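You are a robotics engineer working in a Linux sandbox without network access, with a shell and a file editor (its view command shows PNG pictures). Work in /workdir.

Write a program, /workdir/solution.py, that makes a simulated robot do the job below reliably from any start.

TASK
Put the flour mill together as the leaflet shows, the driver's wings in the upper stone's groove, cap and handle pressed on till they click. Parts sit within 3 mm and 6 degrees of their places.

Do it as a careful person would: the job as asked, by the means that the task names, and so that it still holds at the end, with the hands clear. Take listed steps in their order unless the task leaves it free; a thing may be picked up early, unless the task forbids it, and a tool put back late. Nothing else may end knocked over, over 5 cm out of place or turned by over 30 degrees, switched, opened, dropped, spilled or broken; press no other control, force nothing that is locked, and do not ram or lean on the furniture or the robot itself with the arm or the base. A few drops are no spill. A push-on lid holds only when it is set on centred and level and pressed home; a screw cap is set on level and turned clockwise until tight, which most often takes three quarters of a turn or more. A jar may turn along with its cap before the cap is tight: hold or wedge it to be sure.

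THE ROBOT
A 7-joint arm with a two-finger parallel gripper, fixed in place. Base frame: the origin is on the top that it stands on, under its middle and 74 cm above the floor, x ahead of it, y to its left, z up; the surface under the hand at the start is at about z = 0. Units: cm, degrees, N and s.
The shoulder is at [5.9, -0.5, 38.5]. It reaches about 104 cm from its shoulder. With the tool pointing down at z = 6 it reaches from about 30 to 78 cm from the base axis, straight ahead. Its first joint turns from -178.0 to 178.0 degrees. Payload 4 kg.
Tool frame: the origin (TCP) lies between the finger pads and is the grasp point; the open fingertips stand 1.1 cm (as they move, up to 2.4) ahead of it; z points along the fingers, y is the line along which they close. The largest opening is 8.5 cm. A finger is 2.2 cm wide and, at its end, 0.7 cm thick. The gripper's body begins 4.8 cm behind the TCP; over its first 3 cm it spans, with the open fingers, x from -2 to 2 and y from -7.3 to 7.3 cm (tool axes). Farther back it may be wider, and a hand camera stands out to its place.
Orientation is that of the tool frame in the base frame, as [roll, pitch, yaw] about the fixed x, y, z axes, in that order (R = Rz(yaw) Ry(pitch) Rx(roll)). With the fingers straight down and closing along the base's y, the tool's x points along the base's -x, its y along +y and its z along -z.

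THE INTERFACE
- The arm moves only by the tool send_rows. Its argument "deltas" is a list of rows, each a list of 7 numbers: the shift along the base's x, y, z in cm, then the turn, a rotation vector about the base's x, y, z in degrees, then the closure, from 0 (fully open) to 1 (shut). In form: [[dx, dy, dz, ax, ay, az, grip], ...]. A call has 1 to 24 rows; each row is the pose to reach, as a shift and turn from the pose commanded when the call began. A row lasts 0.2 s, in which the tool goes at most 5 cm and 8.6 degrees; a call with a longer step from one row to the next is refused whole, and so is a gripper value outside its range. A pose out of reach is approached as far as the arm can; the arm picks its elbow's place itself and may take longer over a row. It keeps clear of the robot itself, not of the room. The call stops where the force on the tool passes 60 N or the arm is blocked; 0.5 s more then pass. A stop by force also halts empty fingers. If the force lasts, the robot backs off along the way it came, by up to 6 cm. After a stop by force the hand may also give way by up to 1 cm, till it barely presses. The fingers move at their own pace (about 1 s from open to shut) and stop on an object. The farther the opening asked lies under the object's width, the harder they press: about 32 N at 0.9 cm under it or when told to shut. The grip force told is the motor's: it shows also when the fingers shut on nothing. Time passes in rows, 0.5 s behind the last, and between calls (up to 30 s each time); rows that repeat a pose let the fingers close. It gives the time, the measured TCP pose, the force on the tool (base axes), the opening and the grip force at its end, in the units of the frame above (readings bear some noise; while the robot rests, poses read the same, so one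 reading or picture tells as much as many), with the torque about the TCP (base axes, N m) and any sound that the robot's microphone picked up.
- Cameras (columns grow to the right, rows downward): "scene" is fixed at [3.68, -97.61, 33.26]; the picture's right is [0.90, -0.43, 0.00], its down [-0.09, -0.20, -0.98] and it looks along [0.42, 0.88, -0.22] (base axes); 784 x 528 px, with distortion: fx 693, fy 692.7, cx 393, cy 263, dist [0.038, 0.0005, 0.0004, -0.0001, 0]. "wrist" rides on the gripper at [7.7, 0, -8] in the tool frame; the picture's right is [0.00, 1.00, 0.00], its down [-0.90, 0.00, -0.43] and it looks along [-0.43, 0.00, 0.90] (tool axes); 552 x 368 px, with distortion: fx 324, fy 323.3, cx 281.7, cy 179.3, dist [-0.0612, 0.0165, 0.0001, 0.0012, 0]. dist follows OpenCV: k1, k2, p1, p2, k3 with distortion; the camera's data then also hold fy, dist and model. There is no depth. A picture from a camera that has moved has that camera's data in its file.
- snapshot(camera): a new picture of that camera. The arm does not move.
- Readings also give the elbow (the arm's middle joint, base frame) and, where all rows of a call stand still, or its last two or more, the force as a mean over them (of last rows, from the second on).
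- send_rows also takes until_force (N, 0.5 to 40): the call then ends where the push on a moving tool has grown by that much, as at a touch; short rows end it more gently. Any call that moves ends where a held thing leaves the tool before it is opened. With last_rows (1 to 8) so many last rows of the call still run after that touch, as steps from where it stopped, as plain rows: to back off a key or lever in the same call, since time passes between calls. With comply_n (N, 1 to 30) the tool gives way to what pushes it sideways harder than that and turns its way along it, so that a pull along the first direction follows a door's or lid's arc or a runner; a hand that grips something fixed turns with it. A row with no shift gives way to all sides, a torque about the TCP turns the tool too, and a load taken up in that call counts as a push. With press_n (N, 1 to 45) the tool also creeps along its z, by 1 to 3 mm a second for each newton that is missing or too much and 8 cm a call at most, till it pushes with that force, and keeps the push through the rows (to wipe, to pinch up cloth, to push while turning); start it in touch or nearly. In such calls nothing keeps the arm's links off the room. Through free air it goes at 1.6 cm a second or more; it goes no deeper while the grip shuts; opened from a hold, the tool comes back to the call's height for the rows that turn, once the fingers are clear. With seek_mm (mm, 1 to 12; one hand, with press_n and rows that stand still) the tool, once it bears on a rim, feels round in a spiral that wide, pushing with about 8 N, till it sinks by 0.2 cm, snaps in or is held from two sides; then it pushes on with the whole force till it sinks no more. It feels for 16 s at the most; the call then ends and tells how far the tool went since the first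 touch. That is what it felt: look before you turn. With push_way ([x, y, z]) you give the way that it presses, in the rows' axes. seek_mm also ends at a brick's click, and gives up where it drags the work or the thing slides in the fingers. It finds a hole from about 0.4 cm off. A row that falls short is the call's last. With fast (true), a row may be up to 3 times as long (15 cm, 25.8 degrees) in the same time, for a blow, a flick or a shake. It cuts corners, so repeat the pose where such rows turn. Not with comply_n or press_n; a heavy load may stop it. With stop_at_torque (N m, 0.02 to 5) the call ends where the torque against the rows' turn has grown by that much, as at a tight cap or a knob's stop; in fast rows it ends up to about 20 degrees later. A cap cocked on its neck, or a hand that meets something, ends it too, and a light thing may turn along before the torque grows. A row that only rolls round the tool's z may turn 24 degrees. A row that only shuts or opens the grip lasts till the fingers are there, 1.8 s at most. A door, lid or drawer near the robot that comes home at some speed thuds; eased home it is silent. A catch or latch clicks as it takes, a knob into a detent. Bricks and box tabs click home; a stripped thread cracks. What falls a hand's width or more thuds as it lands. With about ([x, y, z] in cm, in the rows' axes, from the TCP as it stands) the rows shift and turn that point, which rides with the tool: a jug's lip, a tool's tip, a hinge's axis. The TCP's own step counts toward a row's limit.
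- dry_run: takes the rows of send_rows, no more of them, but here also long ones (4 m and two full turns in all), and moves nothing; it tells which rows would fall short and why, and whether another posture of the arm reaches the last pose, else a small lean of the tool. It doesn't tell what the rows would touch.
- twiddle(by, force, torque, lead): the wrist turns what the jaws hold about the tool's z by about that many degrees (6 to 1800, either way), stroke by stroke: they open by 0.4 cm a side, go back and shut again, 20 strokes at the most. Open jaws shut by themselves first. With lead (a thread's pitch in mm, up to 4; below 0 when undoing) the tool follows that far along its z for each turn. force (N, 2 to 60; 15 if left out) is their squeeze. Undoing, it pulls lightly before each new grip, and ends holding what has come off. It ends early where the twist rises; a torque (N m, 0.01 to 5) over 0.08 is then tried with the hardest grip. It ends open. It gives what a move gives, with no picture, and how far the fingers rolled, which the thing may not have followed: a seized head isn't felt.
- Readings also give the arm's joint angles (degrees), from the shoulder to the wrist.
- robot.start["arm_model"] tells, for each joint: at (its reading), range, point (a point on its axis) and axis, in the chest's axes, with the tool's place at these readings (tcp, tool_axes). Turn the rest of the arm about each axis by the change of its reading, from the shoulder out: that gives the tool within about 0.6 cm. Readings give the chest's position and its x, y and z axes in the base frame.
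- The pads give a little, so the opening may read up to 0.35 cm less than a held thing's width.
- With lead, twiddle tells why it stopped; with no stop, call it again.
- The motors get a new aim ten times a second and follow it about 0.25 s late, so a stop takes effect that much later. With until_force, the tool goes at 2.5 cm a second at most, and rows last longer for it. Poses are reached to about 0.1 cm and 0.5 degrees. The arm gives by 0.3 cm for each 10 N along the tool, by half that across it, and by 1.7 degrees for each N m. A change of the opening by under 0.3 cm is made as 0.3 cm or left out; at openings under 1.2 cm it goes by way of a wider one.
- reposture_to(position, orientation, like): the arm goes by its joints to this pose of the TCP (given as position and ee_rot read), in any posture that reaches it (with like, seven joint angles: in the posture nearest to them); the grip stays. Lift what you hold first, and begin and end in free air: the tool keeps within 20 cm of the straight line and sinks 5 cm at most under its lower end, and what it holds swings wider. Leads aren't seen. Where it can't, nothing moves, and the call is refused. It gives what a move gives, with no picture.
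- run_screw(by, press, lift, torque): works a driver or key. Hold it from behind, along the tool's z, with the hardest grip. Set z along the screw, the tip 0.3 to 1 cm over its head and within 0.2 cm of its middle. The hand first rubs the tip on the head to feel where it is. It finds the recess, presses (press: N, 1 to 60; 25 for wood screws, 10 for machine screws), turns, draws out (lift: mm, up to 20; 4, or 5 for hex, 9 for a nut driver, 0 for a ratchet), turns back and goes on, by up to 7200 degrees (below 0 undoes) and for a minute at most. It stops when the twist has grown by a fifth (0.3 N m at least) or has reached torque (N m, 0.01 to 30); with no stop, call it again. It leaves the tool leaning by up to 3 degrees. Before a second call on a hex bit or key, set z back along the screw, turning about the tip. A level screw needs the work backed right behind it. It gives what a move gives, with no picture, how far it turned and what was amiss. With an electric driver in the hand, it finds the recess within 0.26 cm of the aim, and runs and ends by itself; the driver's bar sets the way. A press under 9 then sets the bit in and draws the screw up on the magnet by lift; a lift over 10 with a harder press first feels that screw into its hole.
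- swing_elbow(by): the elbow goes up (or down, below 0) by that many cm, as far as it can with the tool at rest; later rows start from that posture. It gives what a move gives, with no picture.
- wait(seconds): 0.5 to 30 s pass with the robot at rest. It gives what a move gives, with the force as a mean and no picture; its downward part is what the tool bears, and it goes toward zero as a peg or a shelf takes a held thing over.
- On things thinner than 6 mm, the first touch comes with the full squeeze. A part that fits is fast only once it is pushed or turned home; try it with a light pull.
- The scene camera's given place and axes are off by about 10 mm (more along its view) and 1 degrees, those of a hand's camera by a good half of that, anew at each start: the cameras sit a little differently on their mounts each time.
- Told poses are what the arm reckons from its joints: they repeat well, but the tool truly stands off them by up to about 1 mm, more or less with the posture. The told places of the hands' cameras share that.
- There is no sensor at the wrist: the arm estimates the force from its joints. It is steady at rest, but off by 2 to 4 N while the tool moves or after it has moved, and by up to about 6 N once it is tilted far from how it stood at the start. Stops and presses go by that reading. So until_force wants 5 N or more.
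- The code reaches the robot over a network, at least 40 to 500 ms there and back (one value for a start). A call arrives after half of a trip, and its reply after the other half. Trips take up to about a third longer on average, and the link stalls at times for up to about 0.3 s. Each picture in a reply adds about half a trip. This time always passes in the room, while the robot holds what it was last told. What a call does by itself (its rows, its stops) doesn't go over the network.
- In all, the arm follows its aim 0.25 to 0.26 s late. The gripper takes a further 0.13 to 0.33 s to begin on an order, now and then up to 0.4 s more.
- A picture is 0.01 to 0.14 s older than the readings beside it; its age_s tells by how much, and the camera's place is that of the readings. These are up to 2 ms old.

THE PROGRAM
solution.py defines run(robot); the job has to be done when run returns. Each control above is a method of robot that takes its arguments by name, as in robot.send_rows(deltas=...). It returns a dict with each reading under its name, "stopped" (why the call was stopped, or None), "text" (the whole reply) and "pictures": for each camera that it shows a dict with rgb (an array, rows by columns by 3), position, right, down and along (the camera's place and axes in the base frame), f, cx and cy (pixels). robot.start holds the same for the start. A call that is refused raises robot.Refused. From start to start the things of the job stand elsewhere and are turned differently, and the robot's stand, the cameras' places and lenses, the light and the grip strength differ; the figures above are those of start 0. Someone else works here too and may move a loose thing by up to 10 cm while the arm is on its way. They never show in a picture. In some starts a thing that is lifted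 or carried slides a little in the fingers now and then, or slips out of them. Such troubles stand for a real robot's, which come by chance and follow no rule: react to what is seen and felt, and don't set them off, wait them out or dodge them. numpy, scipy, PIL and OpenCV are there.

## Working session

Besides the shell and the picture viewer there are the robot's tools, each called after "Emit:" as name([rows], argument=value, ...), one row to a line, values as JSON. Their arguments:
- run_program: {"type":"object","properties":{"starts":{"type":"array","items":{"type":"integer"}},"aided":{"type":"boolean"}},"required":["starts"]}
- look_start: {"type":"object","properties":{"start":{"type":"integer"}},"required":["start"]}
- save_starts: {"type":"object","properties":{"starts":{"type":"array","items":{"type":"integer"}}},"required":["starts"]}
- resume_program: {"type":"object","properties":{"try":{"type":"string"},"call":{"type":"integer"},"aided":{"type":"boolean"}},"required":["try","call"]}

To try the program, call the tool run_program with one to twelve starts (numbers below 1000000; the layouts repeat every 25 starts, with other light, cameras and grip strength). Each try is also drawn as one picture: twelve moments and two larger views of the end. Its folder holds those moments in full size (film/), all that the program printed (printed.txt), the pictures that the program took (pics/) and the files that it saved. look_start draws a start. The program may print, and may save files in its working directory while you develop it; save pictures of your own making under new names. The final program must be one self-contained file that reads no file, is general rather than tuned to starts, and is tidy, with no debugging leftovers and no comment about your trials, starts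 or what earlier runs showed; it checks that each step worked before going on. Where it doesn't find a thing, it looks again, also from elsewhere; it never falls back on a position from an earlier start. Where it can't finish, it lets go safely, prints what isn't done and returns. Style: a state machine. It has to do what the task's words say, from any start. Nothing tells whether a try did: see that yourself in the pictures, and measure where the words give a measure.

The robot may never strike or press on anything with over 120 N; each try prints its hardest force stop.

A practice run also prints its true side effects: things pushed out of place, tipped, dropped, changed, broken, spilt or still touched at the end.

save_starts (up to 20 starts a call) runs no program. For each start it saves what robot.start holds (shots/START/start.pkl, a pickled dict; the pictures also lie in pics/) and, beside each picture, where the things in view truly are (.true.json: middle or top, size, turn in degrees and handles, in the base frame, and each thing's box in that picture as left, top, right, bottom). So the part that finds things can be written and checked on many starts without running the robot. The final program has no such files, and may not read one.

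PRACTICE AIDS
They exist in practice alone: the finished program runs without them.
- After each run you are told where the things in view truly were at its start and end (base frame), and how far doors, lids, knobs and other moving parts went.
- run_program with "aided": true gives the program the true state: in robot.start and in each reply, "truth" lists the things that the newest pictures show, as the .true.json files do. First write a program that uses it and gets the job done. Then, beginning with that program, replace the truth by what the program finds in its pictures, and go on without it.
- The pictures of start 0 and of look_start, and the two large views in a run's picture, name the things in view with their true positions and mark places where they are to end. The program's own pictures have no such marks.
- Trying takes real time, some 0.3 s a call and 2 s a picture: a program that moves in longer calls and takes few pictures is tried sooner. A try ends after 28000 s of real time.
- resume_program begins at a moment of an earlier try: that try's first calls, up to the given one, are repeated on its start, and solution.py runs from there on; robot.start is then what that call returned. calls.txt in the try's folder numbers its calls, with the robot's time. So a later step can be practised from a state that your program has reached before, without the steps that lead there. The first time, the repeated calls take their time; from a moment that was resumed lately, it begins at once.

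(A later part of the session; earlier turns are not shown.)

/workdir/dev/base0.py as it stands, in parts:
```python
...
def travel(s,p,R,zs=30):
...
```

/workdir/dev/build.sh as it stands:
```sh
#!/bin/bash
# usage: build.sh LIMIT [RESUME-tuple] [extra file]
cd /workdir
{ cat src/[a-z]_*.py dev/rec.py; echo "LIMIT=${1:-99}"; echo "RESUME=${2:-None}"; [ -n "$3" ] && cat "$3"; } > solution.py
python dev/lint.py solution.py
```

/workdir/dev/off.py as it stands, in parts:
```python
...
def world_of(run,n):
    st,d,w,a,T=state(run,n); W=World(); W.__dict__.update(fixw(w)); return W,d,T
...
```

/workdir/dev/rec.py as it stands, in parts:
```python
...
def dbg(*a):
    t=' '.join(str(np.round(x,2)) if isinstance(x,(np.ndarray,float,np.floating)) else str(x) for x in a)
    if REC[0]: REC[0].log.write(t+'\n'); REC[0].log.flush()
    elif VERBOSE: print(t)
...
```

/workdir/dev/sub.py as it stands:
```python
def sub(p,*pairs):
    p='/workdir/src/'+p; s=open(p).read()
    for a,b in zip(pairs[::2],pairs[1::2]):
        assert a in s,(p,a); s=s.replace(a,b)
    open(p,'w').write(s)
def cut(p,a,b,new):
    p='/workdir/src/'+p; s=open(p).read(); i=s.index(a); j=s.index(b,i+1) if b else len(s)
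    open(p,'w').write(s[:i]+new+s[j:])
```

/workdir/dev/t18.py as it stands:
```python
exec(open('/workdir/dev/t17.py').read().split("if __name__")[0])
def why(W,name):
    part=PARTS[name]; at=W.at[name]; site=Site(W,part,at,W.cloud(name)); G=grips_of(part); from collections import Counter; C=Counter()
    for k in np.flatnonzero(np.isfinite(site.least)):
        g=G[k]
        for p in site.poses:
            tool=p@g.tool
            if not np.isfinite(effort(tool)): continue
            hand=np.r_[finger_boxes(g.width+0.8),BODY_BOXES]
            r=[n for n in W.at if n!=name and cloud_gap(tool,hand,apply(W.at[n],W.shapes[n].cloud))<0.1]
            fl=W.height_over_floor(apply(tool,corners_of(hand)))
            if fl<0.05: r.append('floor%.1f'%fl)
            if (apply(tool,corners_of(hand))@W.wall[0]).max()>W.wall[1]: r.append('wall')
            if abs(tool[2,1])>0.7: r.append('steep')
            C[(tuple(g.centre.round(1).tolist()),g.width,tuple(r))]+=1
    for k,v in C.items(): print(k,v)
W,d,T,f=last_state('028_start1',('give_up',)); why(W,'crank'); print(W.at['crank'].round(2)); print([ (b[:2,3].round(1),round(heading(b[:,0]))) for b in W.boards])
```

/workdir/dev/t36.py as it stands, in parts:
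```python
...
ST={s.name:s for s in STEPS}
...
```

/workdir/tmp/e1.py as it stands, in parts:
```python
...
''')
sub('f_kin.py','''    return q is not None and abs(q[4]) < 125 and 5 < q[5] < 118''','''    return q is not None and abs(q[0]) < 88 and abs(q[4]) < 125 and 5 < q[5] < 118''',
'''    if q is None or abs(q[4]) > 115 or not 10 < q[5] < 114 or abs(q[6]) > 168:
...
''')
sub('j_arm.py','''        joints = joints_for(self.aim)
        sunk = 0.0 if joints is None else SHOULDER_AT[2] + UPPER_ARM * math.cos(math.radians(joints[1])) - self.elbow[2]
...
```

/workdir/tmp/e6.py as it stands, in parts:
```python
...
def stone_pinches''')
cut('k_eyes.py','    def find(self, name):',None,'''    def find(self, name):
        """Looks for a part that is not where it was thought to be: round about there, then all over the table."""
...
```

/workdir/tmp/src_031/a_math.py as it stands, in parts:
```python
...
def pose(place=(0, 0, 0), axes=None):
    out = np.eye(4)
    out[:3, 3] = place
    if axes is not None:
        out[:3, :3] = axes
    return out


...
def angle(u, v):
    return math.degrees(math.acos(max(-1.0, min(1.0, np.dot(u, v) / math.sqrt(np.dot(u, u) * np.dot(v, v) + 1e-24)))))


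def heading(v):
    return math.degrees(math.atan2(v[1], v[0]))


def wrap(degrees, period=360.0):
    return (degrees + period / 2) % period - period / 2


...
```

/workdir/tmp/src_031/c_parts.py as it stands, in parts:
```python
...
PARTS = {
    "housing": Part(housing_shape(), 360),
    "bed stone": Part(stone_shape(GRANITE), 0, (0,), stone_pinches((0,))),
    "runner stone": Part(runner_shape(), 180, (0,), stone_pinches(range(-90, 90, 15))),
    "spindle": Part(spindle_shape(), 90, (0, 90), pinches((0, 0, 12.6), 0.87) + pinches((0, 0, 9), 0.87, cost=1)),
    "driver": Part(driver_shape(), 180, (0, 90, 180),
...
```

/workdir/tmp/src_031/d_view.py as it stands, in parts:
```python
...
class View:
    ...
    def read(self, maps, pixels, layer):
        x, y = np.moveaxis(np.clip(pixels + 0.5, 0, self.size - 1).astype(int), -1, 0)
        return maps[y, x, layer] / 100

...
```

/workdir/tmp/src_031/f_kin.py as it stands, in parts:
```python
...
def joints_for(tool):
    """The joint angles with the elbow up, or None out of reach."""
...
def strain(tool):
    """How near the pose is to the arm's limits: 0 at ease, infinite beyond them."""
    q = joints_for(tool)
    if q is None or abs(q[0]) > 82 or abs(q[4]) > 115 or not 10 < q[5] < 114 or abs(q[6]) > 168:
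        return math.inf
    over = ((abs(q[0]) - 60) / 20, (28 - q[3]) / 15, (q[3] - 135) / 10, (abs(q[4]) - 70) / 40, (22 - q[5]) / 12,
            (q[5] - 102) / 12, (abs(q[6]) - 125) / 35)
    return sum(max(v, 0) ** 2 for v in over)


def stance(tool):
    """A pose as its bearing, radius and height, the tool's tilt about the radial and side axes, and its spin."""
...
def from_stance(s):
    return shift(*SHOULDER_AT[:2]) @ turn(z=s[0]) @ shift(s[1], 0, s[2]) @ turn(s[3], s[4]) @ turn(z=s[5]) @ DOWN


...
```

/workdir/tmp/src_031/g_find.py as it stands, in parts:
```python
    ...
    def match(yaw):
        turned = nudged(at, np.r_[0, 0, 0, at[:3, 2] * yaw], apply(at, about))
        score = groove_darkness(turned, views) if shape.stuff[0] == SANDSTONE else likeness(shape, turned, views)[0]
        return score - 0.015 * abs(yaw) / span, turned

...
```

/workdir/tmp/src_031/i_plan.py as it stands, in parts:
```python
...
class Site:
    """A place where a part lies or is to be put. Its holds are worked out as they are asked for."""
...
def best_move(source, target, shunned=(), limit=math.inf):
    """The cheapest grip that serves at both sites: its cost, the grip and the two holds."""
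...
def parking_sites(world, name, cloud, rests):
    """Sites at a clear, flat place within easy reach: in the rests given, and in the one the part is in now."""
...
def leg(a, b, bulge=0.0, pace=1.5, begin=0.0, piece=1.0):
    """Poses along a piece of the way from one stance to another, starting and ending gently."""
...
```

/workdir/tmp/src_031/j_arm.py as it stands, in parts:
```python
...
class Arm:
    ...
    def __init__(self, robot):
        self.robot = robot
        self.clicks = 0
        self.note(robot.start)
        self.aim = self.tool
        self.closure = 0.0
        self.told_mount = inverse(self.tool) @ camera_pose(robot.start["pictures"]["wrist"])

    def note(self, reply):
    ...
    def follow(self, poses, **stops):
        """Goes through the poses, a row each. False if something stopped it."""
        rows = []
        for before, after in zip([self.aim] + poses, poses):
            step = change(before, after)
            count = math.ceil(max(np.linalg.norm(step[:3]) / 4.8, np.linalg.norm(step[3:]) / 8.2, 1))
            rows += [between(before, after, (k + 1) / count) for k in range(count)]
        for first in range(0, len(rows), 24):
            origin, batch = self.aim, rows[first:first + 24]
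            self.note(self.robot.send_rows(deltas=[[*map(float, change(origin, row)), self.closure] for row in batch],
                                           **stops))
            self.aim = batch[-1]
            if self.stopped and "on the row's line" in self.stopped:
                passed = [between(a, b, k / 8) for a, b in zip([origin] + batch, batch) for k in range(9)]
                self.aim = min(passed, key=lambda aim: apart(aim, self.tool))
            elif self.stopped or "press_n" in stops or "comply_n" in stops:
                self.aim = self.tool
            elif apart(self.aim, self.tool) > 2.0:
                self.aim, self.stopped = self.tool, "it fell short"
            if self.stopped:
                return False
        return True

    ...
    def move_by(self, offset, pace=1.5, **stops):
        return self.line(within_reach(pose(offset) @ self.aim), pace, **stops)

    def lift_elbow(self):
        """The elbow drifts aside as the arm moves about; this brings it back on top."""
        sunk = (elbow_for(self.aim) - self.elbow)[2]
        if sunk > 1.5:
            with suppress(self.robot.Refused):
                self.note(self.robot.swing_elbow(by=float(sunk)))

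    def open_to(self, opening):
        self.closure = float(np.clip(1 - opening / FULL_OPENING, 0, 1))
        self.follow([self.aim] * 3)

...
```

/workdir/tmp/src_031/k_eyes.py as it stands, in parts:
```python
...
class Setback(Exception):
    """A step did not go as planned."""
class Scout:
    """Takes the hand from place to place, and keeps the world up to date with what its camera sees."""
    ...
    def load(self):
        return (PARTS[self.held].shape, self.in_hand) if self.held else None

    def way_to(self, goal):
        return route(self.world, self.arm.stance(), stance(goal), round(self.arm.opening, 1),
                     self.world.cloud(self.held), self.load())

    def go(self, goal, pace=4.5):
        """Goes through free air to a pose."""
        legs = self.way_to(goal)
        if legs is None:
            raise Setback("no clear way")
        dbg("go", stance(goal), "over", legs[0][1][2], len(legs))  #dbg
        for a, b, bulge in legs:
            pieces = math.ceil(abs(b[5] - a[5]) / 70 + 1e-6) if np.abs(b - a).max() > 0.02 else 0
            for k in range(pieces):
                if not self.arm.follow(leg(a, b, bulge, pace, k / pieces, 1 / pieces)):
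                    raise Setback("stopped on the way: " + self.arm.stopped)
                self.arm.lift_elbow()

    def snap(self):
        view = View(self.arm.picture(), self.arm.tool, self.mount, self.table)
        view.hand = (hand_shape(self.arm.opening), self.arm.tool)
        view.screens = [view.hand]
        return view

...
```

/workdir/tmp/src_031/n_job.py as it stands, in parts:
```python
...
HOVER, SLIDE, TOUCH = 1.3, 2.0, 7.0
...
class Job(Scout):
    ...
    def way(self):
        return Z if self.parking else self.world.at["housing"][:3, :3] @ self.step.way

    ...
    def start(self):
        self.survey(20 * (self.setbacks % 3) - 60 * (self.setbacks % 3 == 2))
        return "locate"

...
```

```bash
cd /workdir && cat dev/t36.py dev/off.py; cat src/c_parts.py; grep -n "== plan crank" -A1 runs/031_start1/log.txt | head; ls runs/031_start1/ck* | wc -l
```

```text
exec(open('/workdir/dev/t18.py').read().split("W,d,T,f=last_state")[0])
exec(open('/workdir/src/n_job.py').read().split('class Job')[0])
ST={s.name:s for s in STEPS}
def chain(W,n,most=4):
    st=ST[n]; H=W.at['housing']; goal=pose(H[:3,:3]@st.way*st.short)@H@st.seat; o=''
    for k in range(most):
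        t0=time.time(); m=plan_move(W,n,goal,st.entry*st.way[2]+HOVER,[])
        if m is None: return o+f'NONE {time.time()-t0:.0f}s'
        g,s,t,p=m; o+=f'[g{g.cost:.1f} w{g.width:.2f} s{s.cost:.1f} t{t.cost:.1f} tilt {angle(s.tool[:3,2],-Z):.0f}->{angle(t.tool[:3,2],-Z):.0f} part {angle(t.at[:3,2],Z):.0f} {time.time()-t0:.0f}s] '
        if not p: break
        W.at[n]=t.at
    return o
if __name__=='__main__':
  for c in sys.argv[1:]:
    s,n,name=c.split(':'); run=s if '_' in s else f'029_start{s}'; name=name.replace('_',' '); W,d,T=world_of(run,int(n)+1); at=W.at[name]
    print(c,apply(at,PARTS[name].shape.middle).round(1),round(angle(at[:3,2],Z)),T[TN[name]]['centre'],T[TN[name]]['tilt']); 
    if os.environ.get('WHY'): why(W,name)
    print('  ',chain(W,name),flush=True)
import sys; sys.path.insert(0,'dev')
exec(open('dev/lib.py').read())
class R: pass
def state(run,n):
    ck=max(int(f[-8:-4]) for f in glob.glob(f'runs/{run}/ck*') if int(f[-8:-4])<n)
    return pickle.load(open(f'runs/{run}/ck{ck:04d}.pkl','rb'))
def V(run,n):
    st,d,w,a,T=state(run,n)
    D=pickle.load(open(f'runs/{run}/s{n:04d}.pkl','rb')); c=D['pictures']['wrist']; v=View(c,campose(c)@inverse(a['told_mount']),d['mount'],d['table']); v.hand=(hand_shape(D['grip_width']),v.tool); v.screens=[v.hand]; v.truth={t['name']:t for t in D.get('truth') or []}; return v
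def terr(name,at,v):
    t=v.truth.get(TN[name]); c=apply(at,PARTS[name].shape.middle)
    return 'no truth' if not t else f"{(c-t['centre']).round(2)} y{wrap(heading(at[:,0])-t['yaw'],PARTS[name].period or 1):.1f} tilt {angle(at[:3,2],Z):.1f}/{t['tilt']}"
def fixw(w):
    if 'fittings' in w['at']: f=w['at'].pop('fittings'); w['at'].update(socket=f,peg=f)
    return w
def world_of(run,n):
    st,d,w,a,T=state(run,n); W=World(); W.__dict__.update(fixw(w)); return W,d,T
def survey_of(run):
    fs=sorted(glob.glob(f'runs/{run}/ck*')); st,d,w,a,T=pickle.load(open(fs[1],'rb')); n1=int(fs[1][-8:-4]); vs=[]
    for f in sorted(glob.glob(f'runs/{run}/s0*.pkl')):
        if int(f[-8:-4])>n1: break
        D=pickle.load(open(f,'rb')); c=D['pictures']['wrist']; v=View(c,campose(c)@inverse(a['told_mount']),d['mount'],d['table']); v.hand=(hand_shape(D['grip_width']),v.tool); v.screens=[v.hand]; vs.append(v)
    W=World(); W.__dict__.update(fixw(w)); S=Scout.__new__(Scout); S.world=W; S.held=None; S.passed_over=(); S.mount=d['mount']; S.table=d['table']
    class F: truth=T; log=sys.stdout; n=0
    REC[0]=F; return S,vs,T


# ----------------------------------------------------------------------------
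# The kit. Each part's origin is on its axis, at its foot, as it sits in the mill.
# The mill's frame: origin under the bush, x to the right, the drawer at -y.
# ----------------------------------------------------------------------------

WOOD, OAK, PINE, TIMBER, STEEL, MIRROR, COIL, IRON, SHADE, COPPER, BRASS, GRANITE, SANDSTONE, PAPER = range(14)
PRINT = 0.01

DECK, BUSH_TOP, FRONT, SILL = 6.2, 7.0, -9.5, 0.7
STONE, GROOVE = 2.2, 0.6
SPINDLE_LENGTH, SHOULDER = 15.6, 14.35
PIN_AT, PIN_TOP = 8.2, 2.9
BOARD = 1.0


def housing_shape():
    bush = lathe([(0.75, DECK), (1.7, DECK), (1.7, 6.58), (1.4, BUSH_TOP), (0.75, BUSH_TOP)], STEEL)
    return (box(both(17), (FRONT, 7), (SILL, DECK), OAK) + box(both(17), (FRONT, 7), (0, SILL), SHADE) + bush
            + box(both(2.8), (-5.2, -4.2), (DECK, DECK + PRINT), SHADE)
            + box(both(5.65), (FRONT - PRINT, FRONT), (SILL, 4.25), SHADE))


def stone_shape(stuff):
    return lathe([(1.8, 0), (5, 0), (5, STONE), (1.8, STONE)], stuff, 48)


def runner_shape():
    stone = stone_shape(SANDSTONE)
    for ring in stone.corners.reshape(4, 48, 3):
        wall = math.asin(0.45 / ring[0, 0])
        half = np.r_[-0.98 * wall, 0.98 * wall, np.linspace(wall, math.pi - wall, 22)]
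        ring[:, :2] = ring[0, 0] * np.c_[np.r_[np.cos(half), -np.cos(half)], np.r_[np.sin(half), -np.sin(half)]]
        ring[[0, 1, 24, 25], 2] = min(ring[0, 2], STONE - GROOVE)
    stone.stuff.reshape(4, 48)[2, [47, 0, 1, 23, 24, 25]] = SHADE
    stone.marks &= (stone.stuff[stone.sides] != SHADE).any(1)
    return stone.moved(np.eye(4))


def spindle_shape():
    return (lathe([(0, 0), (0.3, 0), (0.47, 0.3), (0.47, 5.6), (0, 5.6)], MIRROR, 16)
            + box(both(0.87), both(0.87), (5.6, SHOULDER), MIRROR)
            + lathe([(0, SHOULDER), (0.35, SHOULDER), (0.35, 15.37), (0.22, SPINDLE_LENGTH), (0, SPINDLE_LENGTH)],
                    STEEL, 16))


def driver_shape():
    return (disc(1.18, 0, 2.4, IRON) + box(both(7.2), both(0.79), (0.2, 0.8), IRON)
            + box(both(0.93), both(0.93), (2.4, 2.4 + PRINT), MIRROR))


def hopper_shape():
    return lathe([(4.9, 0), (5.1, 0), (5.1, 0.6), (5.85, 0.6), (5.85, 0.8), (2.5, 0.81), (5, 3.3), (5, 4.6),
                  (4.7, 4.6), (4.7, 3.32), (1.98, 0.78), (1.98, 0.6), (4.9, 0.6)], COPPER, 40)


def bar_shape():
    foot = box((5.33, 5.7), both(1.75), (0, 0.7), IRON)
    return (box(both(11.4), both(2.2), (0.7, 1.7), IRON) + disc(0.71, 1.7, 1.7 + PRINT, MIRROR)
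            + foot + foot.moved(turn(z=180)))


def crank_shape():
    pin = lathe([(0, 0.8), (0.39, 0.8), (0.39, 2.6), (0.26, PIN_TOP), (0, PIN_TOP)], STEEL, 16)
    return (disc(1.17, 0, 1.58, STEEL) + box((0.6, 9.2), both(1.55), (0, 0.8), STEEL) + pin.moved(shift(PIN_AT))
            + box(both(0.93), both(0.93), (1.58, 1.58 + PRINT), MIRROR))


def drawer_shape():
    walls = sweep([(1, -1), (1, 1), (-1, 1), (-1, -1)],
                  [(0, 0), (1, 0), (1, 3.17), (0.5, 3.17), (0.5, 0.4), (0, 0.4)], WOOD)
    side, inner = np.sign(walls.corners[:, :2]), np.abs(walls.corners[:, :1]) < 1
    walls.corners[:, :2] = side * (np.array([2.8, 3.9]) - inner * np.where(side < 0, [0.38, PRINT], 0.38))
    knob = lathe([(0, 0.56), (0.48, 0.56), (0.48, 1.3), (0.88, 1.3), (0.88, 2.1), (0.7, 2.3), (0, 2.3)], IRON, 20)
    return (walls.moved(shift(y=3.9)) + box(both(6.6), (-0.56, 0), (0, 3.68), WOOD)
            + knob.moved(shift(z=2) @ turn(x=90)))


def cap_shape():
    return lathe([(0, 0), (1.09, 0), (1.09, 1.35), (0.99, 1.66), (0.57, 2), (0, 2)], BRASS, plain=(2, 3, 4))


def handle_shape():
    return lathe([(0, 0), (1, 0), (1.1, 2.12), (1.3, 3.4), (1.2, 4.2), (0.74, 4.6), (0, 4.6)], WOOD, plain=(2, 3, 4, 5))


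def leaflet_shape():
    sheet = box(both(42), (0, 0.3), (0, 30.2), PAPER).moved(shift(0, -9.4, 0.4) @ turn(x=-30))
    return sheet + box(both(42), both(19.3), (0, 0.3), PAPER)


# A place for the pads, which close along the frame's y. The hand may tilt about that line, and its fingertips
# pass the frame's origin by one of the depths; the shallower, the less safe, and so the dearer.
DEPTHS = ((2.0, 0.0), (1.6, 0.2), (1.25, 0.6), (0.95, 1.2), (0.65, 2.0), (0.35, 3.2))
Pinch = namedtuple("Pinch", "frame width cost tilts depths", defaults=(0.0, range(-180, 180, 10), DEPTHS))


def pinches(centre, width, abouts=(0,), cost=0.0):
    """Level pinches through a centre, turned about the part's axis."""
    return [Pinch(turn(z=about) @ pose(centre), width, cost + abs(about) / 100) for about in abouts]


def end_to_end(length):
    return [Pinch(shift(z=length / 2) @ turn(x=90), length, 2.5, (0,), ((0.8, 0.0), (0.45, 1.0)))]


def stone_pinches(abouts):
    """One finger goes into the stone's eye: straight, or for a far reach at a slant, with a corner first."""
    found = pinches((0, 3.21, 1.8), 3.58, abouts)
    for tilt, (depth, cost), about, sign in product(range(25, 61, 5), ((1.5, 1.5), (1.2, 2.2), (0.9, 3.5)), abouts, (1, -1)):
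        sin, cos = math.sin(math.radians(tilt)), math.cos(math.radians(tilt))
        chord = depth * sin / cos + min(2.2 * cos, depth * cos / sin)
        if chord < 3.0:
            wall = math.sqrt(1.8 ** 2 - chord ** 2 / 4)
            tip = shift(sign * (depth * sin / cos - chord / 2 + 1.1 * cos), (5 + wall) / 2, STONE - depth + 1.1 * sin)
            found.append(Pinch(turn(z=about) @ tip, 5 - wall, cost, (-sign * tilt,), ((0.0, 0.0),)))
    return found


class Part:
    """A thing's shape, the turn after which it looks the same (0: round), and the rolls at which it can lie."""

    def __init__(self, shape, period, rolls=(0,), pinches=()):
        self.shape, self.period, self.pinches = shape, period, pinches
        self.turns = [turn(z=yaw) for yaw in range(0, 360, period or 15)]
        self.rests = []
        for roll in rolls:
            rolled = turn(*np.atleast_1d(roll)) @ pose(-shape.middle)
            self.rests.append(shift(z=-apply(rolled, shape.corners)[:, 2].min()) @ rolled)
        self.sprawl = max((apply(rest, shape.scatter(200)) for rest in self.rests), key=lambda p: np.var(p[:, :2]))


ASKEW, UPRIGHT, ENDWISE = range(-45, 46, 15), turn(x=90), turn(z=90)
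PARTS = {
    "housing": Part(housing_shape(), 360),
    "bed stone": Part(stone_shape(GRANITE), 0, (0,), stone_pinches((0,))),
    "runner stone": Part(runner_shape(), 180, (0,), stone_pinches(range(-90, 90, 15))),
    "spindle": Part(spindle_shape(), 90, (0, 90), pinches((0, 0, 12.6), 0.87) + pinches((0, 0, 9), 0.87, cost=1)),
    "driver": Part(driver_shape(), 180, (0, 90, 180),
                   pinches((0, 0, 2.1), 2.36, ASKEW) + [Pinch(shift(0, y, 1.2) @ UPRIGHT, 2.4, 2.0) for y in (-0.5, 0.5)]
                   + [Pinch(shift(z=0.5) @ ENDWISE, 7.2, 2.0), Pinch(shift(z=1.7) @ ENDWISE, 2.36, 2.0)]),
    "spring": Part(lathe([(0.82, 0), (1, 0), (1, 3.17), (0.82, 3.17)], COIL, 24), 0, (0, 90),
                   pinches((0, 0, 2.7), 2.06) + pinches((0, 0, 0.5), 2.06, cost=0.5) + end_to_end(3.17)),
    "hoop": Part(lathe([(5.2, 0.2), (5.4, 0), (5.85, 0), (5.85, 5.4), (5.4, 5.4), (5.2, 5.2)], WOOD, 48), 0, (0, 90),
                 pinches((0, 5.47, 5.2), 0.74) + [Pinch(shift(0, 5.3, 2.7) @ UPRIGHT, 5.4, 2.0)]),
    "hopper": Part(hopper_shape(), 0, (0, 103, 180),
                   pinches((0, 4.78, 4.35), 0.44) + [Pinch(shift(0, 4.9, 2.3) @ UPRIGHT, 4.6, 2.0)]),
    "bar": Part(bar_shape(), 180, (0, 90, 180),
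                [Pinch(shift(x, 0, 1.5), 2.2, x / 2) for x in (0, 2.5, 3.7)]
                + [Pinch(shift(2, y, 1.2) @ UPRIGHT, 1.0, 2.0) for y in (-0.6, 0.6)]),
    "crank": Part(crank_shape(), 360, (0, 90, -90, 140, -140),
                  pinches((0, 0, 1.2), 2.34, ASKEW) + pinches((2.9, 0, 0.7), 1.55, cost=1.5)
                  + [Pinch(shift(3.3, 0, 0.4) @ UPRIGHT, 0.8, 0.5), Pinch(shift(PIN_AT, 0, 1.9) @ ENDWISE, 0.78, 2.0),
                     Pinch(shift(z=1.3) @ ENDWISE, 2.34, 2.0)]
                  + [Pinch(shift(0, y, 0.79) @ UPRIGHT, 1.58, 1.5) for y in (-0.8, 0.8)]),
    "cap": Part(cap_shape(), 0, (0, 90, 180),
                pinches((0, 0, 1.4), 2.18) + pinches((0, 0, 0.5), 2.18, cost=0.5) + end_to_end(2.0)),
    "handle": Part(handle_shape(), 0, (0, 85, 180),
                   pinches((0, 0, 3.7), 2.6) + pinches((0, 0, 1.2), 2.15, cost=1) + end_to_end(4.6)),
    "drawer": Part(drawer_shape(), 360, (0, (0, 90), (0, -90), -90, 180),
                   [Pinch(shift(0, 1.45, 2.2) @ ENDWISE, 5.6), Pinch(shift(0, 5.5, 1.6) @ ENDWISE, 5.6, 1.0),
                    Pinch(shift(0, 7.61, 2.9), 0.38, 2.0), Pinch(shift(0, 6.9, 1.58) @ UPRIGHT, 3.17, 2.0)]
                   + [Pinch(shift(x, 4, 2.9) @ ENDWISE, 0.38, 2.0) for x in (-2.61, 2.61)]),
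    "board": Part(box(both(28), both(30), (0, BOARD), PINE), 180),
    "leaflet": Part(leaflet_shape(), 360),
}

# A board carries a socket, in which the spindle stands, and a peg.
SOCKET_AT = shift(6, 11, BOARD)
SOCKET = lathe([(0.6, 0), (1.3, 0), (1.3, 2.8), (0.6, 2.8)], MIRROR, 24)
PEG = disc(0.45, 0, 1.5, MIRROR).moved(shift(-2, -7))
ROBOT_STAND = (box(both(24), (-12, 22.5), (0, 10), IRON) + disc(4, 10, 80, IRON).moved(shift(-3, 17.5))
               + disc(7, 10, 45, IRON).moved(shift(2)))
924:== plan crank
925-  [time] 22:56:15 cpu 222 sim 1320 send_rows 975 wait 83 snapshot 76 swing_elbow 20
--
969:== plan crank
970-  [time] 22:57:08 cpu 232 sim 1382 send_rows 1011 wait 86 snapshot 79 swing_elbow 20
--
1032:== plan crank
1033-  [time] 22:58:40 cpu 242 sim 1471 send_rows 1080 wait 92 snapshot 83 swing_elbow 21
--
1093:== plan crank
165
```

```bash
cd /workdir && grep -n "== locate bar" runs/031_start1/log.txt; awk '/== locate bar/{f=1} f' runs/031_start1/log.txt | grep -v '^  \[\|^go\|^== \|^guide\|^held\|descend\|gripped\|before' | head -14 | cut -c1-170; python - <<'EOF'
import pickle,glob
for f in sorted(glob.glob('/workdir/runs/031_start1/ck*.pkl')):
    try:
        s=open(f,'rb').read()
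    except: continue
import re
L=open('/workdir/runs/031_start1/log.txt').read().split('\n'); n=0; out=[]
for l in L:
    m=re.match(r'  \[(\d+)\]',l)
    if m: n=int(m.group(1))
    if l.startswith('== plan crank'): out.append(n)
print(out)
EOF
```

```text
905:== locate bar
measure crank 0.62 at [89.88  1.16  0.9 ] yaw 44.4 tilt 94.3 ERR [-0.02 -0.04 -0.1 ] y-0.6 t4
plan 4.7 [-1.04  2.59  0.79] 2.82 [  -1.4    80.06    3.78   22.18  -16.2  -135.46] 3.58 0.61 [-56.93  53.76   4.76  16.37  25.14 -33.07] 3.58 True
!! setback carry stopped on the way: stopped in row 8: the held thing left the tool; the commanded pose is now the measured one
measure crank 0.53 at [85.79 -5.4   1.03] yaw 44.8 tilt 89.2 ERR [ 0.09 -0.2   0.03] y-0.2 t-1
plan 2.7 [-0.5   2.18  0.79] 0.2 [  -6.02   76.58    3.37   13.26  -11.86 -129.07] 3.58 0.26 [-56.61  53.32   4.35  11.01  16.7  -33.39] 3.58 True
measure crank 0.57 at [ 35.99 -40.01   2.  ] yaw 89.3 tilt 90.9 ERR [-0.01 -0.11 -0.  ] y-0.7 t1
plan 2.1 [-0.    1.97  0.79] 0.0 [-56.29  52.8    4.15  -2.13  -1.56 -34.46] 3.58 0.67 [-76.4   52.49   3.14   0.     0.   -13.6 ] 3.58 True
measure crank 0.61 at [ 18.69 -47.     0.79] yaw 90.2 tilt 106.3 ERR [-0.21 -0.2  -0.21] y-0.8 t16
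plan 2.7 [-0.    2.27  0.79] 0.61 [-75.98  52.43   3.38 -16.62   0.8  -14.33] 2.88 0.0 [-57.22  52.35   4.44   0.     0.   -32.78] 3.58 True
measure crank 0.56 at [ 34.93 -39.96   2.  ] yaw 90.3 tilt 89.8 ERR [ 0.03 -0.06  0.  ] y-0.7 t-0
plan 2.1 [-0.    1.97  0.79] 0.0 [-57.2   52.22   4.14  -1.11  -2.14 -32.47] 3.58 0.67 [-76.4   52.49   3.14   0.     0.   -13.6 ] 3.58 True
measure crank 0.61 at [ 18.67 -47.01   0.77] yaw 90.7 tilt 106.2 ERR [-0.23 -0.11 -0.23] y-0.3 t16
plan 2.7 [-0.    2.27  0.79] 0.68 [-75.97  52.45   3.36 -16.5    0.63 -13.82] 2.88 0.0 [-57.22  52.35   4.44   0.     0.   -32.78] 3.58 True
measure crank 0.57 at [ 34.91 -40.01   1.95] yaw 89.8 tilt 92.2 ERR [ 0.01 -0.11 -0.05] y-1.2 t2
[548, 573, 610, 645, 683, 718, 759, 794, 832, 867, 906, 941, 999]
```

```bash
cd /workdir && cat > dev/t39.py <<'EOF'
exec(open('/workdir/dev/t36.py').read().split("if __name__")[0])
def table(W,name):
    st=ST[name]; H=W.at['housing']; seat=pose(H[:3,:3]@st.way*st.short)@H@st.seat; rise=st.entry*st.way[2]+HOVER
    part,cloud=PARTS[name],W.cloud(name)
    source,target=Site(W,part,W.at[name],cloud),Site(W,part,seat,cloud,rise)
    print('direct',best_move(source,target)[0])
    steady=[r for r in part.rests[:3] if r[2,2]>-0.5]
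    stops=parking_sites(W,name,cloud,steady)
    print('spot',stops[0].at[:3,3])
    for s in stops:
        a=best_move(source,s); b=best_move(s,target)
        print(f'tilt {angle(s.at[:3,2],Z):.0f} yaw {heading(s.at[:3,0]):.0f} first {a[0]:.1f} onward {b[0]:.1f}', '' if b[1] is None else (b[1].tool[:3,3].round(1), b[1].width, stance(b[2].tool).round(0)))
if __name__=='__main__':
  for n in (610,645):
    W,d,T=world_of('031_start1',n+1); table(W,'crank')
EOF
python dev/t39.py 2>&1 | cut -c1-150
```

```text
direct inf
spot [ 14.98 -47.     0.  ]
tilt 0 yaw 0 first inf onward 3.0 (array([0. , 0. , 2.9]), 2.34, array([-79.,  48.,   3.,   0.,   0.,  79.]))
tilt 0 yaw 45 first inf onward 2.9 (array([0. , 0. , 2.9]), 2.34, array([-78.,  51.,   3.,   0.,   0., 123.]))
tilt 0 yaw 90 first inf onward 2.7 (array([0. , 0. , 2.9]), 2.34, array([-76.,  53.,   3.,   0.,   0., -14.]))
tilt 0 yaw 135 first inf onward 2.4 (array([0. , 0. , 2.9]), 2.34, array([-72.,  52.,   3.,   0.,   0.,  27.]))
tilt 0 yaw 180 first inf onward 2.3 (array([0. , 0. , 2.9]), 2.34, array([ -70.,   50.,    3.,    0.,    0., -110.]))
tilt 0 yaw -135 first inf onward 2.3 (array([0. , 0. , 2.9]), 2.34, array([-70.,  47.,   3.,   0.,   0., -65.]))
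tilt 0 yaw -90 first inf onward 2.5 (array([0. , 0. , 2.9]), 2.34, array([-73.,  45.,   3.,   0.,   0., -17.]))
tilt 0 yaw -45 first inf onward 2.8 (array([0. , 0. , 2.9]), 2.34, array([-77.,  45.,   3.,   0.,   0.,  32.]))
tilt 90 yaw 0 first 2.9 onward 17.0 (array([8.2, 1.6, 3.2]), 0.78, array([-71.,  52.,   3.,  13.,  38., -19.]))
tilt 90 yaw 45 first 3.0 onward 16.7 (array([8.2, 1.6, 3.2]), 0.78, array([ -69.,   48.,    3.,  -16.,   36., -156.]))
tilt 90 yaw 90 first 2.8 onward 14.1 (array([8.2, 1.3, 3.5]), 0.78, array([ -71.,   45.,    3.,  -47.,   17., -109.]))
tilt 90 yaw 135 first 2.5 onward inf 
tilt 90 yaw 180 first 2.3 onward inf 
tilt 90 yaw -135 first 2.3 onward inf 
tilt 90 yaw -90 first 2.7 onward inf 
tilt 90 yaw -45 first 3.0 onward inf 
tilt 90 yaw 0 first inf onward inf 
tilt 90 yaw 45 first inf onward inf 
tilt 90 yaw 90 first inf onward inf 
tilt 90 yaw 135 first inf onward inf 
tilt 90 yaw 180 first inf onward inf 
tilt 90 yaw -135 first inf onward inf 
tilt 90 yaw -90 first inf onward 13.5 (array([ 8.2, -1.3,  3.5]), 0.78, array([ -74.,   53.,    3.,  -48.,   14., -106.]))
tilt 90 yaw -45 first inf onward 14.4 (array([ 8.2, -1.3,  3.5]), 0.78, array([-70.,  52.,   3., -45., -21., -65.]))
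direct inf
spot [ 30.98 -40.     1.  ]
tilt 0 yaw 0 first inf onward 2.1 (array([0. , 0. , 2.9]), 2.34, array([-58.,  47.,   4.,   0.,   0.,  58.]))
tilt 0 yaw 45 first inf onward 2.1 (array([0. , 0. , 2.9]), 2.34, array([-59.,  50.,   4.,   0.,   0., 104.]))
tilt 0 yaw 90 first inf onward 2.1 (array([0. , 0. , 2.9]), 2.34, array([-57.,  53.,   4.,   0.,   0., -33.]))
tilt 0 yaw 135 first inf onward 2.1 (array([0. , 0. , 2.9]), 2.34, array([-53.,  53.,   4.,   0.,   0.,   8.]))
tilt 0 yaw 180 first inf onward 2.1 (array([0. , 0. , 2.9]), 2.34, array([-50.,  52.,   4.,   0.,   0.,  50.]))
tilt 0 yaw -135 first inf onward 2.1 (array([0. , 0. , 2.9]), 2.34, array([-49.,  49.,   4.,   0.,   0., -86.]))
tilt 0 yaw -90 first inf onward 2.1 (array([0. , 0. , 2.9]), 2.34, array([-51.,  46.,   4.,   0.,   0., -39.]))
tilt 0 yaw -45 first inf onward 2.1 (array([0. , 0. , 2.9]), 2.34, array([-55.,  45.,   4.,   0.,   0.,  10.]))
tilt 90 yaw 0 first 3.3 onward 16.0 (array([8.2, 1.6, 3.2]), 0.78, array([-52.,  53.,   4.,  25.,  31., 142.]))
tilt 90 yaw 45 first 3.3 onward 16.3 (array([8.2, 1.6, 3.2]), 0.78, array([-49.,  51.,   4.,  -3.,  40.,   4.]))
tilt 90 yaw 90 first 3.3 onward 14.1 (array([8.2, 1.3, 3.5]), 0.78, array([ -49.,   47.,    4.,  -38.,   33., -131.]))
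tilt 90 yaw 135 first 3.3 onward 16.2 (array([8.2, 1.6, 3.2]), 0.78, array([-53.,  45.,   4., -40.,  -5., -82.]))
tilt 90 yaw 180 first 3.3 onward inf 
tilt 90 yaw -135 first 3.3 onward inf 
tilt 90 yaw -90 first 3.4 onward 17.4 (array([8.2, 1.6, 3.2]), 0.78, array([-58.,  52.,   4.,  34., -21.,  58.]))
tilt 90 yaw -45 first 3.4 onward 14.3 (array([8.2, 1.3, 3.5]), 0.78, array([-55.,  54.,   4.,  49.,   9., 100.]))
tilt 90 yaw 0 first inf onward inf 
tilt 90 yaw 45 first inf onward inf 
tilt 90 yaw 90 first inf onward inf 
tilt 90 yaw 135 first inf onward 15.1 (array([ 8.2, -1.3,  3.5]), 0.78, array([-57.,  46.,   4.,  49.,  11., 102.]))
tilt 90 yaw 180 first inf onward 15.0 (array([ 8.2, -1.3,  3.5]), 0.78, array([-59.,  49.,   4.,  25.,  43., 149.]))
tilt 90 yaw -135 first inf onward inf 
tilt 90 yaw -90 first inf onward 13.6 (array([ 8.2, -1.3,  3.5]), 0.78, array([ -55.,   54.,    4.,  -41.,   29., -125.]))
tilt 90 yaw -45 first inf onward 13.6 (array([ 8.2, -1.3,  3.5]), 0.78, array([-51.,  53.,   4., -50.,  -5., -84.]))
```

```bash
cd /workdir && grep -h "^wall" runs/031*/log.txt | tr '\n' ' '; cat > tmp/q.py <<'EOF'
exec(open('/workdir/dev/off.py').read())
for r,z,out in ((50,45,0),(50,35,0),(45,32,-30),(50,35,-40),(55,40,-50),(60,45,-60),(55,45,-60),(50,45,-60),(45,40,-45),(40,35,-30),(45,45,-55)):
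    q=joints_for(from_stance([0,r,z,0,out,0])); print(r,z,out,None if q is None else q.round(0))
EOF
python tmp/q.py; python - <<'EOF'
import pickle
s=pickle.load(open('/workdir/shots/0/start.pkl','rb')); print([ (j['range']) for j in s['arm_model']['joints']] if 'joints' in s['arm_model'] else s['arm_model'])
EOF
```

```text
wall 62.24 wall 62.55 wall 60.3 wall 61.03 wall 62.62 wall 58.47 wall 58.51 wall 59.38 wall 59.43 wall 59.49 wall 60.1 wall 58.55 50 45 0 [ 0. 26.  0. 64. -0. 89.  0.]
50 35 0 [ 0. 28.  0. 79. -0. 72.  0.]
45 32 -30 [  0.   9.   0. 124.  -0.  17.   0.]
50 35 -40 [  0.  10.   0. 123.  -0.   7.   0.]
55 40 -50 [  0.  10.   0. 120.  -0.   0.   0.]
60 45 -60 [   0.   11.    0.  116. -180.    8.  180.]
55 45 -60 [   0.    5.    0.  124. -180.    9.  180.]
50 45 -60 [   0.   -1.    0.  131. -180.   10.  180.]
45 40 -45 [  0.  -3.   0. 129.  -0.   9.   0.]
40 35 -30 [  0.  -1.   0. 128.  -0.  23.   0.]
45 45 -55 [  0.  -9.   0. 132.  -0.   2.   0.]
{'at': [-10.83, 28.57, -44.91, 99.32, 22.61, 61.54, 138.41], 'range': [[-175.0, 175.0], [-126.0, 126.0], [-175.0, 175.0], [2.0, 145.0], [-175.0, 175.0], [-117.0, 117.0], [-175.0, 175.0]], 'point': [[6.0, 0.0, -12.83], [5.9, -0.53, 0.0], [15.66, -3.04, 18.48], [25.24, -4.42, 37.17], [38.65, 8.26, 27.46], [45.6, 14.45, 22.41], [45.6, 14.46, 5.66]], 'axis': [[0.0, 0.0, 1.0], [0.1879, 0.9822, 0.0], [-0.4697, 0.0899, -0.8782], [-0.4759, 0.8121, 0.3376], [-0.6577, -0.5835, 0.4765], [-0.6638, 0.7479, -0.0005], [-0.0004, 0.0003, 1.0]], 'slides': [False, False, False, False, False, False, False], 'tcp': [45.6, 14.46, -8.54], 'tool_axes': [[-1.0, 0.0, -0.0004], [0.0, 1.0, -0.0003], [0.0004, -0.0003, -1.0]]}
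```

```bash
cd /workdir && cat dev/sub.py && cat src/a_math.py | sed -n 1,97p
```

```text
def sub(p,*pairs):
    p='/workdir/src/'+p; s=open(p).read()
    for a,b in zip(pairs[::2],pairs[1::2]):
        assert a in s,(p,a); s=s.replace(a,b)
    open(p,'w').write(s)
def cut(p,a,b,new):
    p='/workdir/src/'+p; s=open(p).read(); i=s.index(a); j=s.index(b,i+1) if b else len(s)
    open(p,'w').write(s[:i]+new+s[j:])
import copy
import math
from collections import Counter, namedtuple
from contextlib import suppress
from functools import cached_property, lru_cache
from itertools import product

import cv2
import numpy as np
from scipy.linalg import block_diag
from scipy.spatial.transform import Rotation

# ----------------------------------------------------------------------------
# Poses: 4 x 4 matrices, in cm and degrees
# ----------------------------------------------------------------------------

X, Y, Z = np.eye(3)


def unit(v):
    v = np.asarray(v, float)
    return v / np.maximum(np.linalg.norm(v, axis=-1, keepdims=True), 1e-12)


def pose(place=(0, 0, 0), axes=None):
    out = np.eye(4)
    out[:3, 3] = place
    if axes is not None:
        out[:3, :3] = axes
    return out


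def shift(x=0.0, y=0.0, z=0.0):
    return pose((x, y, z))


def turn(x=0.0, y=0.0, z=0.0):
    """The turn by a rotation vector."""
    return pose(axes=cv2.Rodrigues(np.radians([float(x), float(y), float(z)]))[0])


def inverse(a):
    return pose(-a[:3, :3].T @ a[:3, 3], a[:3, :3].T)


def apply(a, points):
    return np.asarray(points, float) @ a[:3, :3].T + a[:3, 3]


def rotvec(a):
    return Rotation.from_matrix(a[:3, :3]).as_rotvec(degrees=True)


def nudged(a, step, about=None):
    """The pose a, turned by step[3:] about a point (its origin) and shifted by step[:3]."""
    about = a[:3, 3] if about is None else np.asarray(about, float)
    return pose(about + step[:3]) @ turn(*step[3:]) @ pose(-about) @ a


def change(a, b):
    """The step that takes the pose a to the pose b."""
    return np.r_[b[:3, 3] - a[:3, 3], rotvec(b @ inverse(a))]


def angle(u, v):
    return math.degrees(math.acos(max(-1.0, min(1.0, np.dot(u, v) / math.sqrt(np.dot(u, u) * np.dot(v, v) + 1e-24)))))


def heading(v):
    return math.degrees(math.atan2(v[1], v[0]))


def wrap(degrees, period=360.0):
    return (degrees + period / 2) % period - period / 2


def swing(u, v):
    """The least turn that takes the direction u to v."""
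    return turn(*(unit(np.cross(u, v)) * angle(u, v)))


def apart(a, b):
    """How far two poses are from each other, with ten degrees for a centimetre."""
    return np.linalg.norm(change(a, b) * (1, 1, 1, 0.1, 0.1, 0.1))


def between(a, b, share):
    return nudged(a, change(a, b) * share)


def raised(a, height):
    return shift(z=height) @ a


def on_table(a):
    """The pose, stood level on the table."""
    return shift(*a[:2, 3]) @ turn(z=heading(a[:3, 0]))
```

```bash
cd /workdir && python - <<'EOF'
exec(open('dev/sub.py').read())
sub('j_arm.py','''        self.clicks = 0
''','''        self.clicks, self.stuck = 0, False
''','''                self.aim, self.stopped = self.tool, "it fell short"
''','''                self.aim, self.stopped, self.stuck = self.tool, "it fell short", True
''','''    def open_to(self, opening):''','''    def tangled(self):
        """Whether the joints have drifted far from the posture that the plans reckon with."""
        return self.joints[5] < 0 or abs(self.joints[4]) > 150 or abs(self.joints[0] - stance(self.aim)[0]) > 80

    def reposture(self, goal):
        """Goes to a pose by the joints, into the posture that the plans reckon with."""
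        angles = Rotation.from_matrix(goal[:3, :3]).as_euler("xyz", degrees=True)
        self.note(self.robot.reposture_to(position=goal[:3, 3].tolist(), orientation=angles.tolist(),
                                          like=joints_for(goal).tolist()))
        self.aim, self.stuck = self.tool, False

    def open_to(self, opening):''')
cut('k_eyes.py','    def go(self, goal','    def snap(self)','''    def travel(self, goal, pace):
        """Follows a clear way to a pose. False if something stopped it."""
        legs = self.way_to(goal)
        if legs is None:
            raise Setback("no clear way")
        dbg("go", stance(goal), "over", legs[0][1][2], len(legs))  #dbg
        for a, b, bulge in legs:
            pieces = math.ceil(abs(b[5] - a[5]) / 70 + 1e-6) if np.abs(b - a).max() > 0.02 else 0
            for k in range(pieces):
                if not self.arm.follow(leg(a, b, bulge, pace, k / pieces, 1 / pieces)):
                    return False
                self.arm.lift_elbow()
        return True

    def untangle(self):
        """Sets the arm's posture right, high over the table and with the wrist nearly straight."""
        arm = self.arm
        dbg("!! untangle", arm.joints)  #dbg
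        arm.move_by(Z * max(37 - arm.aim[2, 3], 0), 3.0, until_force=20)
        bearing, *_, spin = arm.stance()
        neutral = from_stance([np.clip(bearing, -35, 35), 50, 37, 0, -33, np.clip(spin, -120, 120)])
        with suppress(Setback, arm.robot.Refused):
            self.travel(neutral, 3.0)
            if arm.tool[2, 3] > 32:
                arm.reposture(neutral)

    def go(self, goal, pace=4.5):
        """Goes through free air to a pose."""
        if self.arm.stuck or self.arm.tangled() and not self.held:
            self.untangle()
        if not self.travel(goal, pace):
            raise Setback("stopped on the way: " + self.arm.stopped)

''')
sub('f_kin.py','(abs(q[4]) - 70) / 40, (22 - q[5]) / 12,','(abs(q[4]) - 70) / 40, (26 - q[5]) / 9,')
EOF
cat > dev/x_tangle.py <<'EOF'
def dev_main(robot):
    S=Scout(robot); arm=S.arm; S.world.unseen_below=20
    def rp(goal,like):
        try:
            ang=Rotation.from_matrix(goal[:3,:3]).as_euler('xyz',degrees=True)
            arm.note(robot.reposture_to(position=goal[:3,3].tolist(),orientation=ang.tolist(),like=list(map(float,like)))); arm.aim=arm.tool; return True
        except robot.Refused as e: dbg('refused',str(e)[:200]); return False
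    arm.move_by(Z*8,3)
    for spin,ends in ((90,[[12,50,30,0,15,58],[7,49,30,15,1,-40],[10,44,30,0,-15,-117]]),(-100,[[-30,60,30,0,0,-60]]),(100,[[40,45,30,0,0,20]])):
        g=from_stance([0,50,37,0,-33,spin]); S.travel(g,4); q=joints_for(g); q[4]=170 if spin>0 else -170; q[5]*=-1; q[6]=wrap(q[6]+180)
        dbg('flip',rp(g,q),arm.joints)
        for e in ends: dbg('travel',S.travel(from_stance(e),4),arm.joints)
        S.untangle(); dbg('after',arm.joints,arm.tangled(),arm.stuck); print([round(a) for a in arm.joints])
    g=from_stance([21,58,32,0,0,-52]); S.travel(g,4); dbg('wind',rp(g,[175,-68,95,56,69,98,-83]),arm.joints)
    if not arm.tangled():
        for k in range(3): 
            try: arm.note(robot.swing_elbow(by=-15.0))
            except robot.Refused as e: dbg('refused',e)
    dbg('now',arm.joints,arm.tangled()); S.untangle(); dbg('after',arm.joints,arm.tangled(),arm.stuck); print([round(a) for a in arm.joints])
EOF
dev/build.sh 99 None dev/x_tangle.py
```

```text
lint done
```

Emit:
run_program(starts=[0], aided=true)

```text
start 0: the program ran to its end; ended at 165 s after 37 calls; force stops 0; side effects: none; picture: runs/032_start0/film.png
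truly, at the start (base frame, cm): flour mill housing middle [51.8, -12.3, 3.5], turned 39.0 degrees; bed stone middle [39.0, -34.7, 2.1], turned 135.0 degrees; runner stone middle [29.1, -43.5, 2.1], turned 49.0 degrees; wooden hoop middle [15.0, -24.5, 3.4], turned -156.0 degrees; flour drawer middle [31.4, -20.1, 2.9], turned 120.0 degrees; spindle middle [67.5, 19.4, 8.8], turned 45.0 degrees; winged driver middle [70.4, -5.1, 2.2], turned -32.0 degrees; short spring middle [83.7, 9.4, 2.6], turned 114.0 degrees; hopper middle [60.8, 7.8, 3.3], turned 45.0 degrees; bearing bar middle [77.5, -1.9, 1.5], turned -76.0 degrees; mill crank middle [77.8, 9.9, 2.5], turned 45.0 degrees; crank handle middle [87.8, 3.3, 2.1], turned -103.0 degrees; spindle cap middle [74.8, 14.7, 2.0], turned 37.0 degrees; flour mill leaflet middle [34.4, 11.0, 13.3], turned 45.0 degrees; hopper board middle [71.1, 7.4, 1.9], turned 45.0 degrees
truly, at the end (base frame, cm): flour mill housing middle [51.8, -12.3, 3.5], turned 39.0 degrees; bed stone middle [39.0, -34.7, 2.1], turned 135.0 degrees; runner stone middle [29.1, -43.5, 2.1], turned 49.0 degrees; wooden hoop middle [15.0, -24.5, 3.4], turned -156.0 degrees; flour drawer middle [31.4, -20.1, 2.9], turned 120.0 degrees; spindle middle [67.5, 19.4, 8.8], turned 45.0 degrees; winged driver middle [70.4, -5.1, 2.2], turned -32.0 degrees; short spring middle [83.7, 9.4, 2.6], turned 114.0 degrees; hopper middle [60.8, 7.8, 3.3], turned 45.0 degrees; bearing bar middle [77.5, -1.9, 1.5], turned -76.0 degrees; mill crank middle [77.8, 9.9, 2.5], turned 45.0 degrees; crank handle middle [87.8, 3.3, 2.1], turned -103.0 degrees; spindle cap middle [74.8, 14.7, 2.0], turned 37.0 degrees; flour mill leaflet middle [34.4, 11.0, 13.3],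 turned 45.0 degrees; hopper board middle [71.1, 7.4, 1.9], turned 45.0 degrees
[8, 9, 0, 113, 1, 24, -60]
[-28, 9, 3, 114, -3, 24, -57]
[31, 9, -4, 114, 2, 24, 18]
[22, 9, 1, 114, 0, 24, -52]
```

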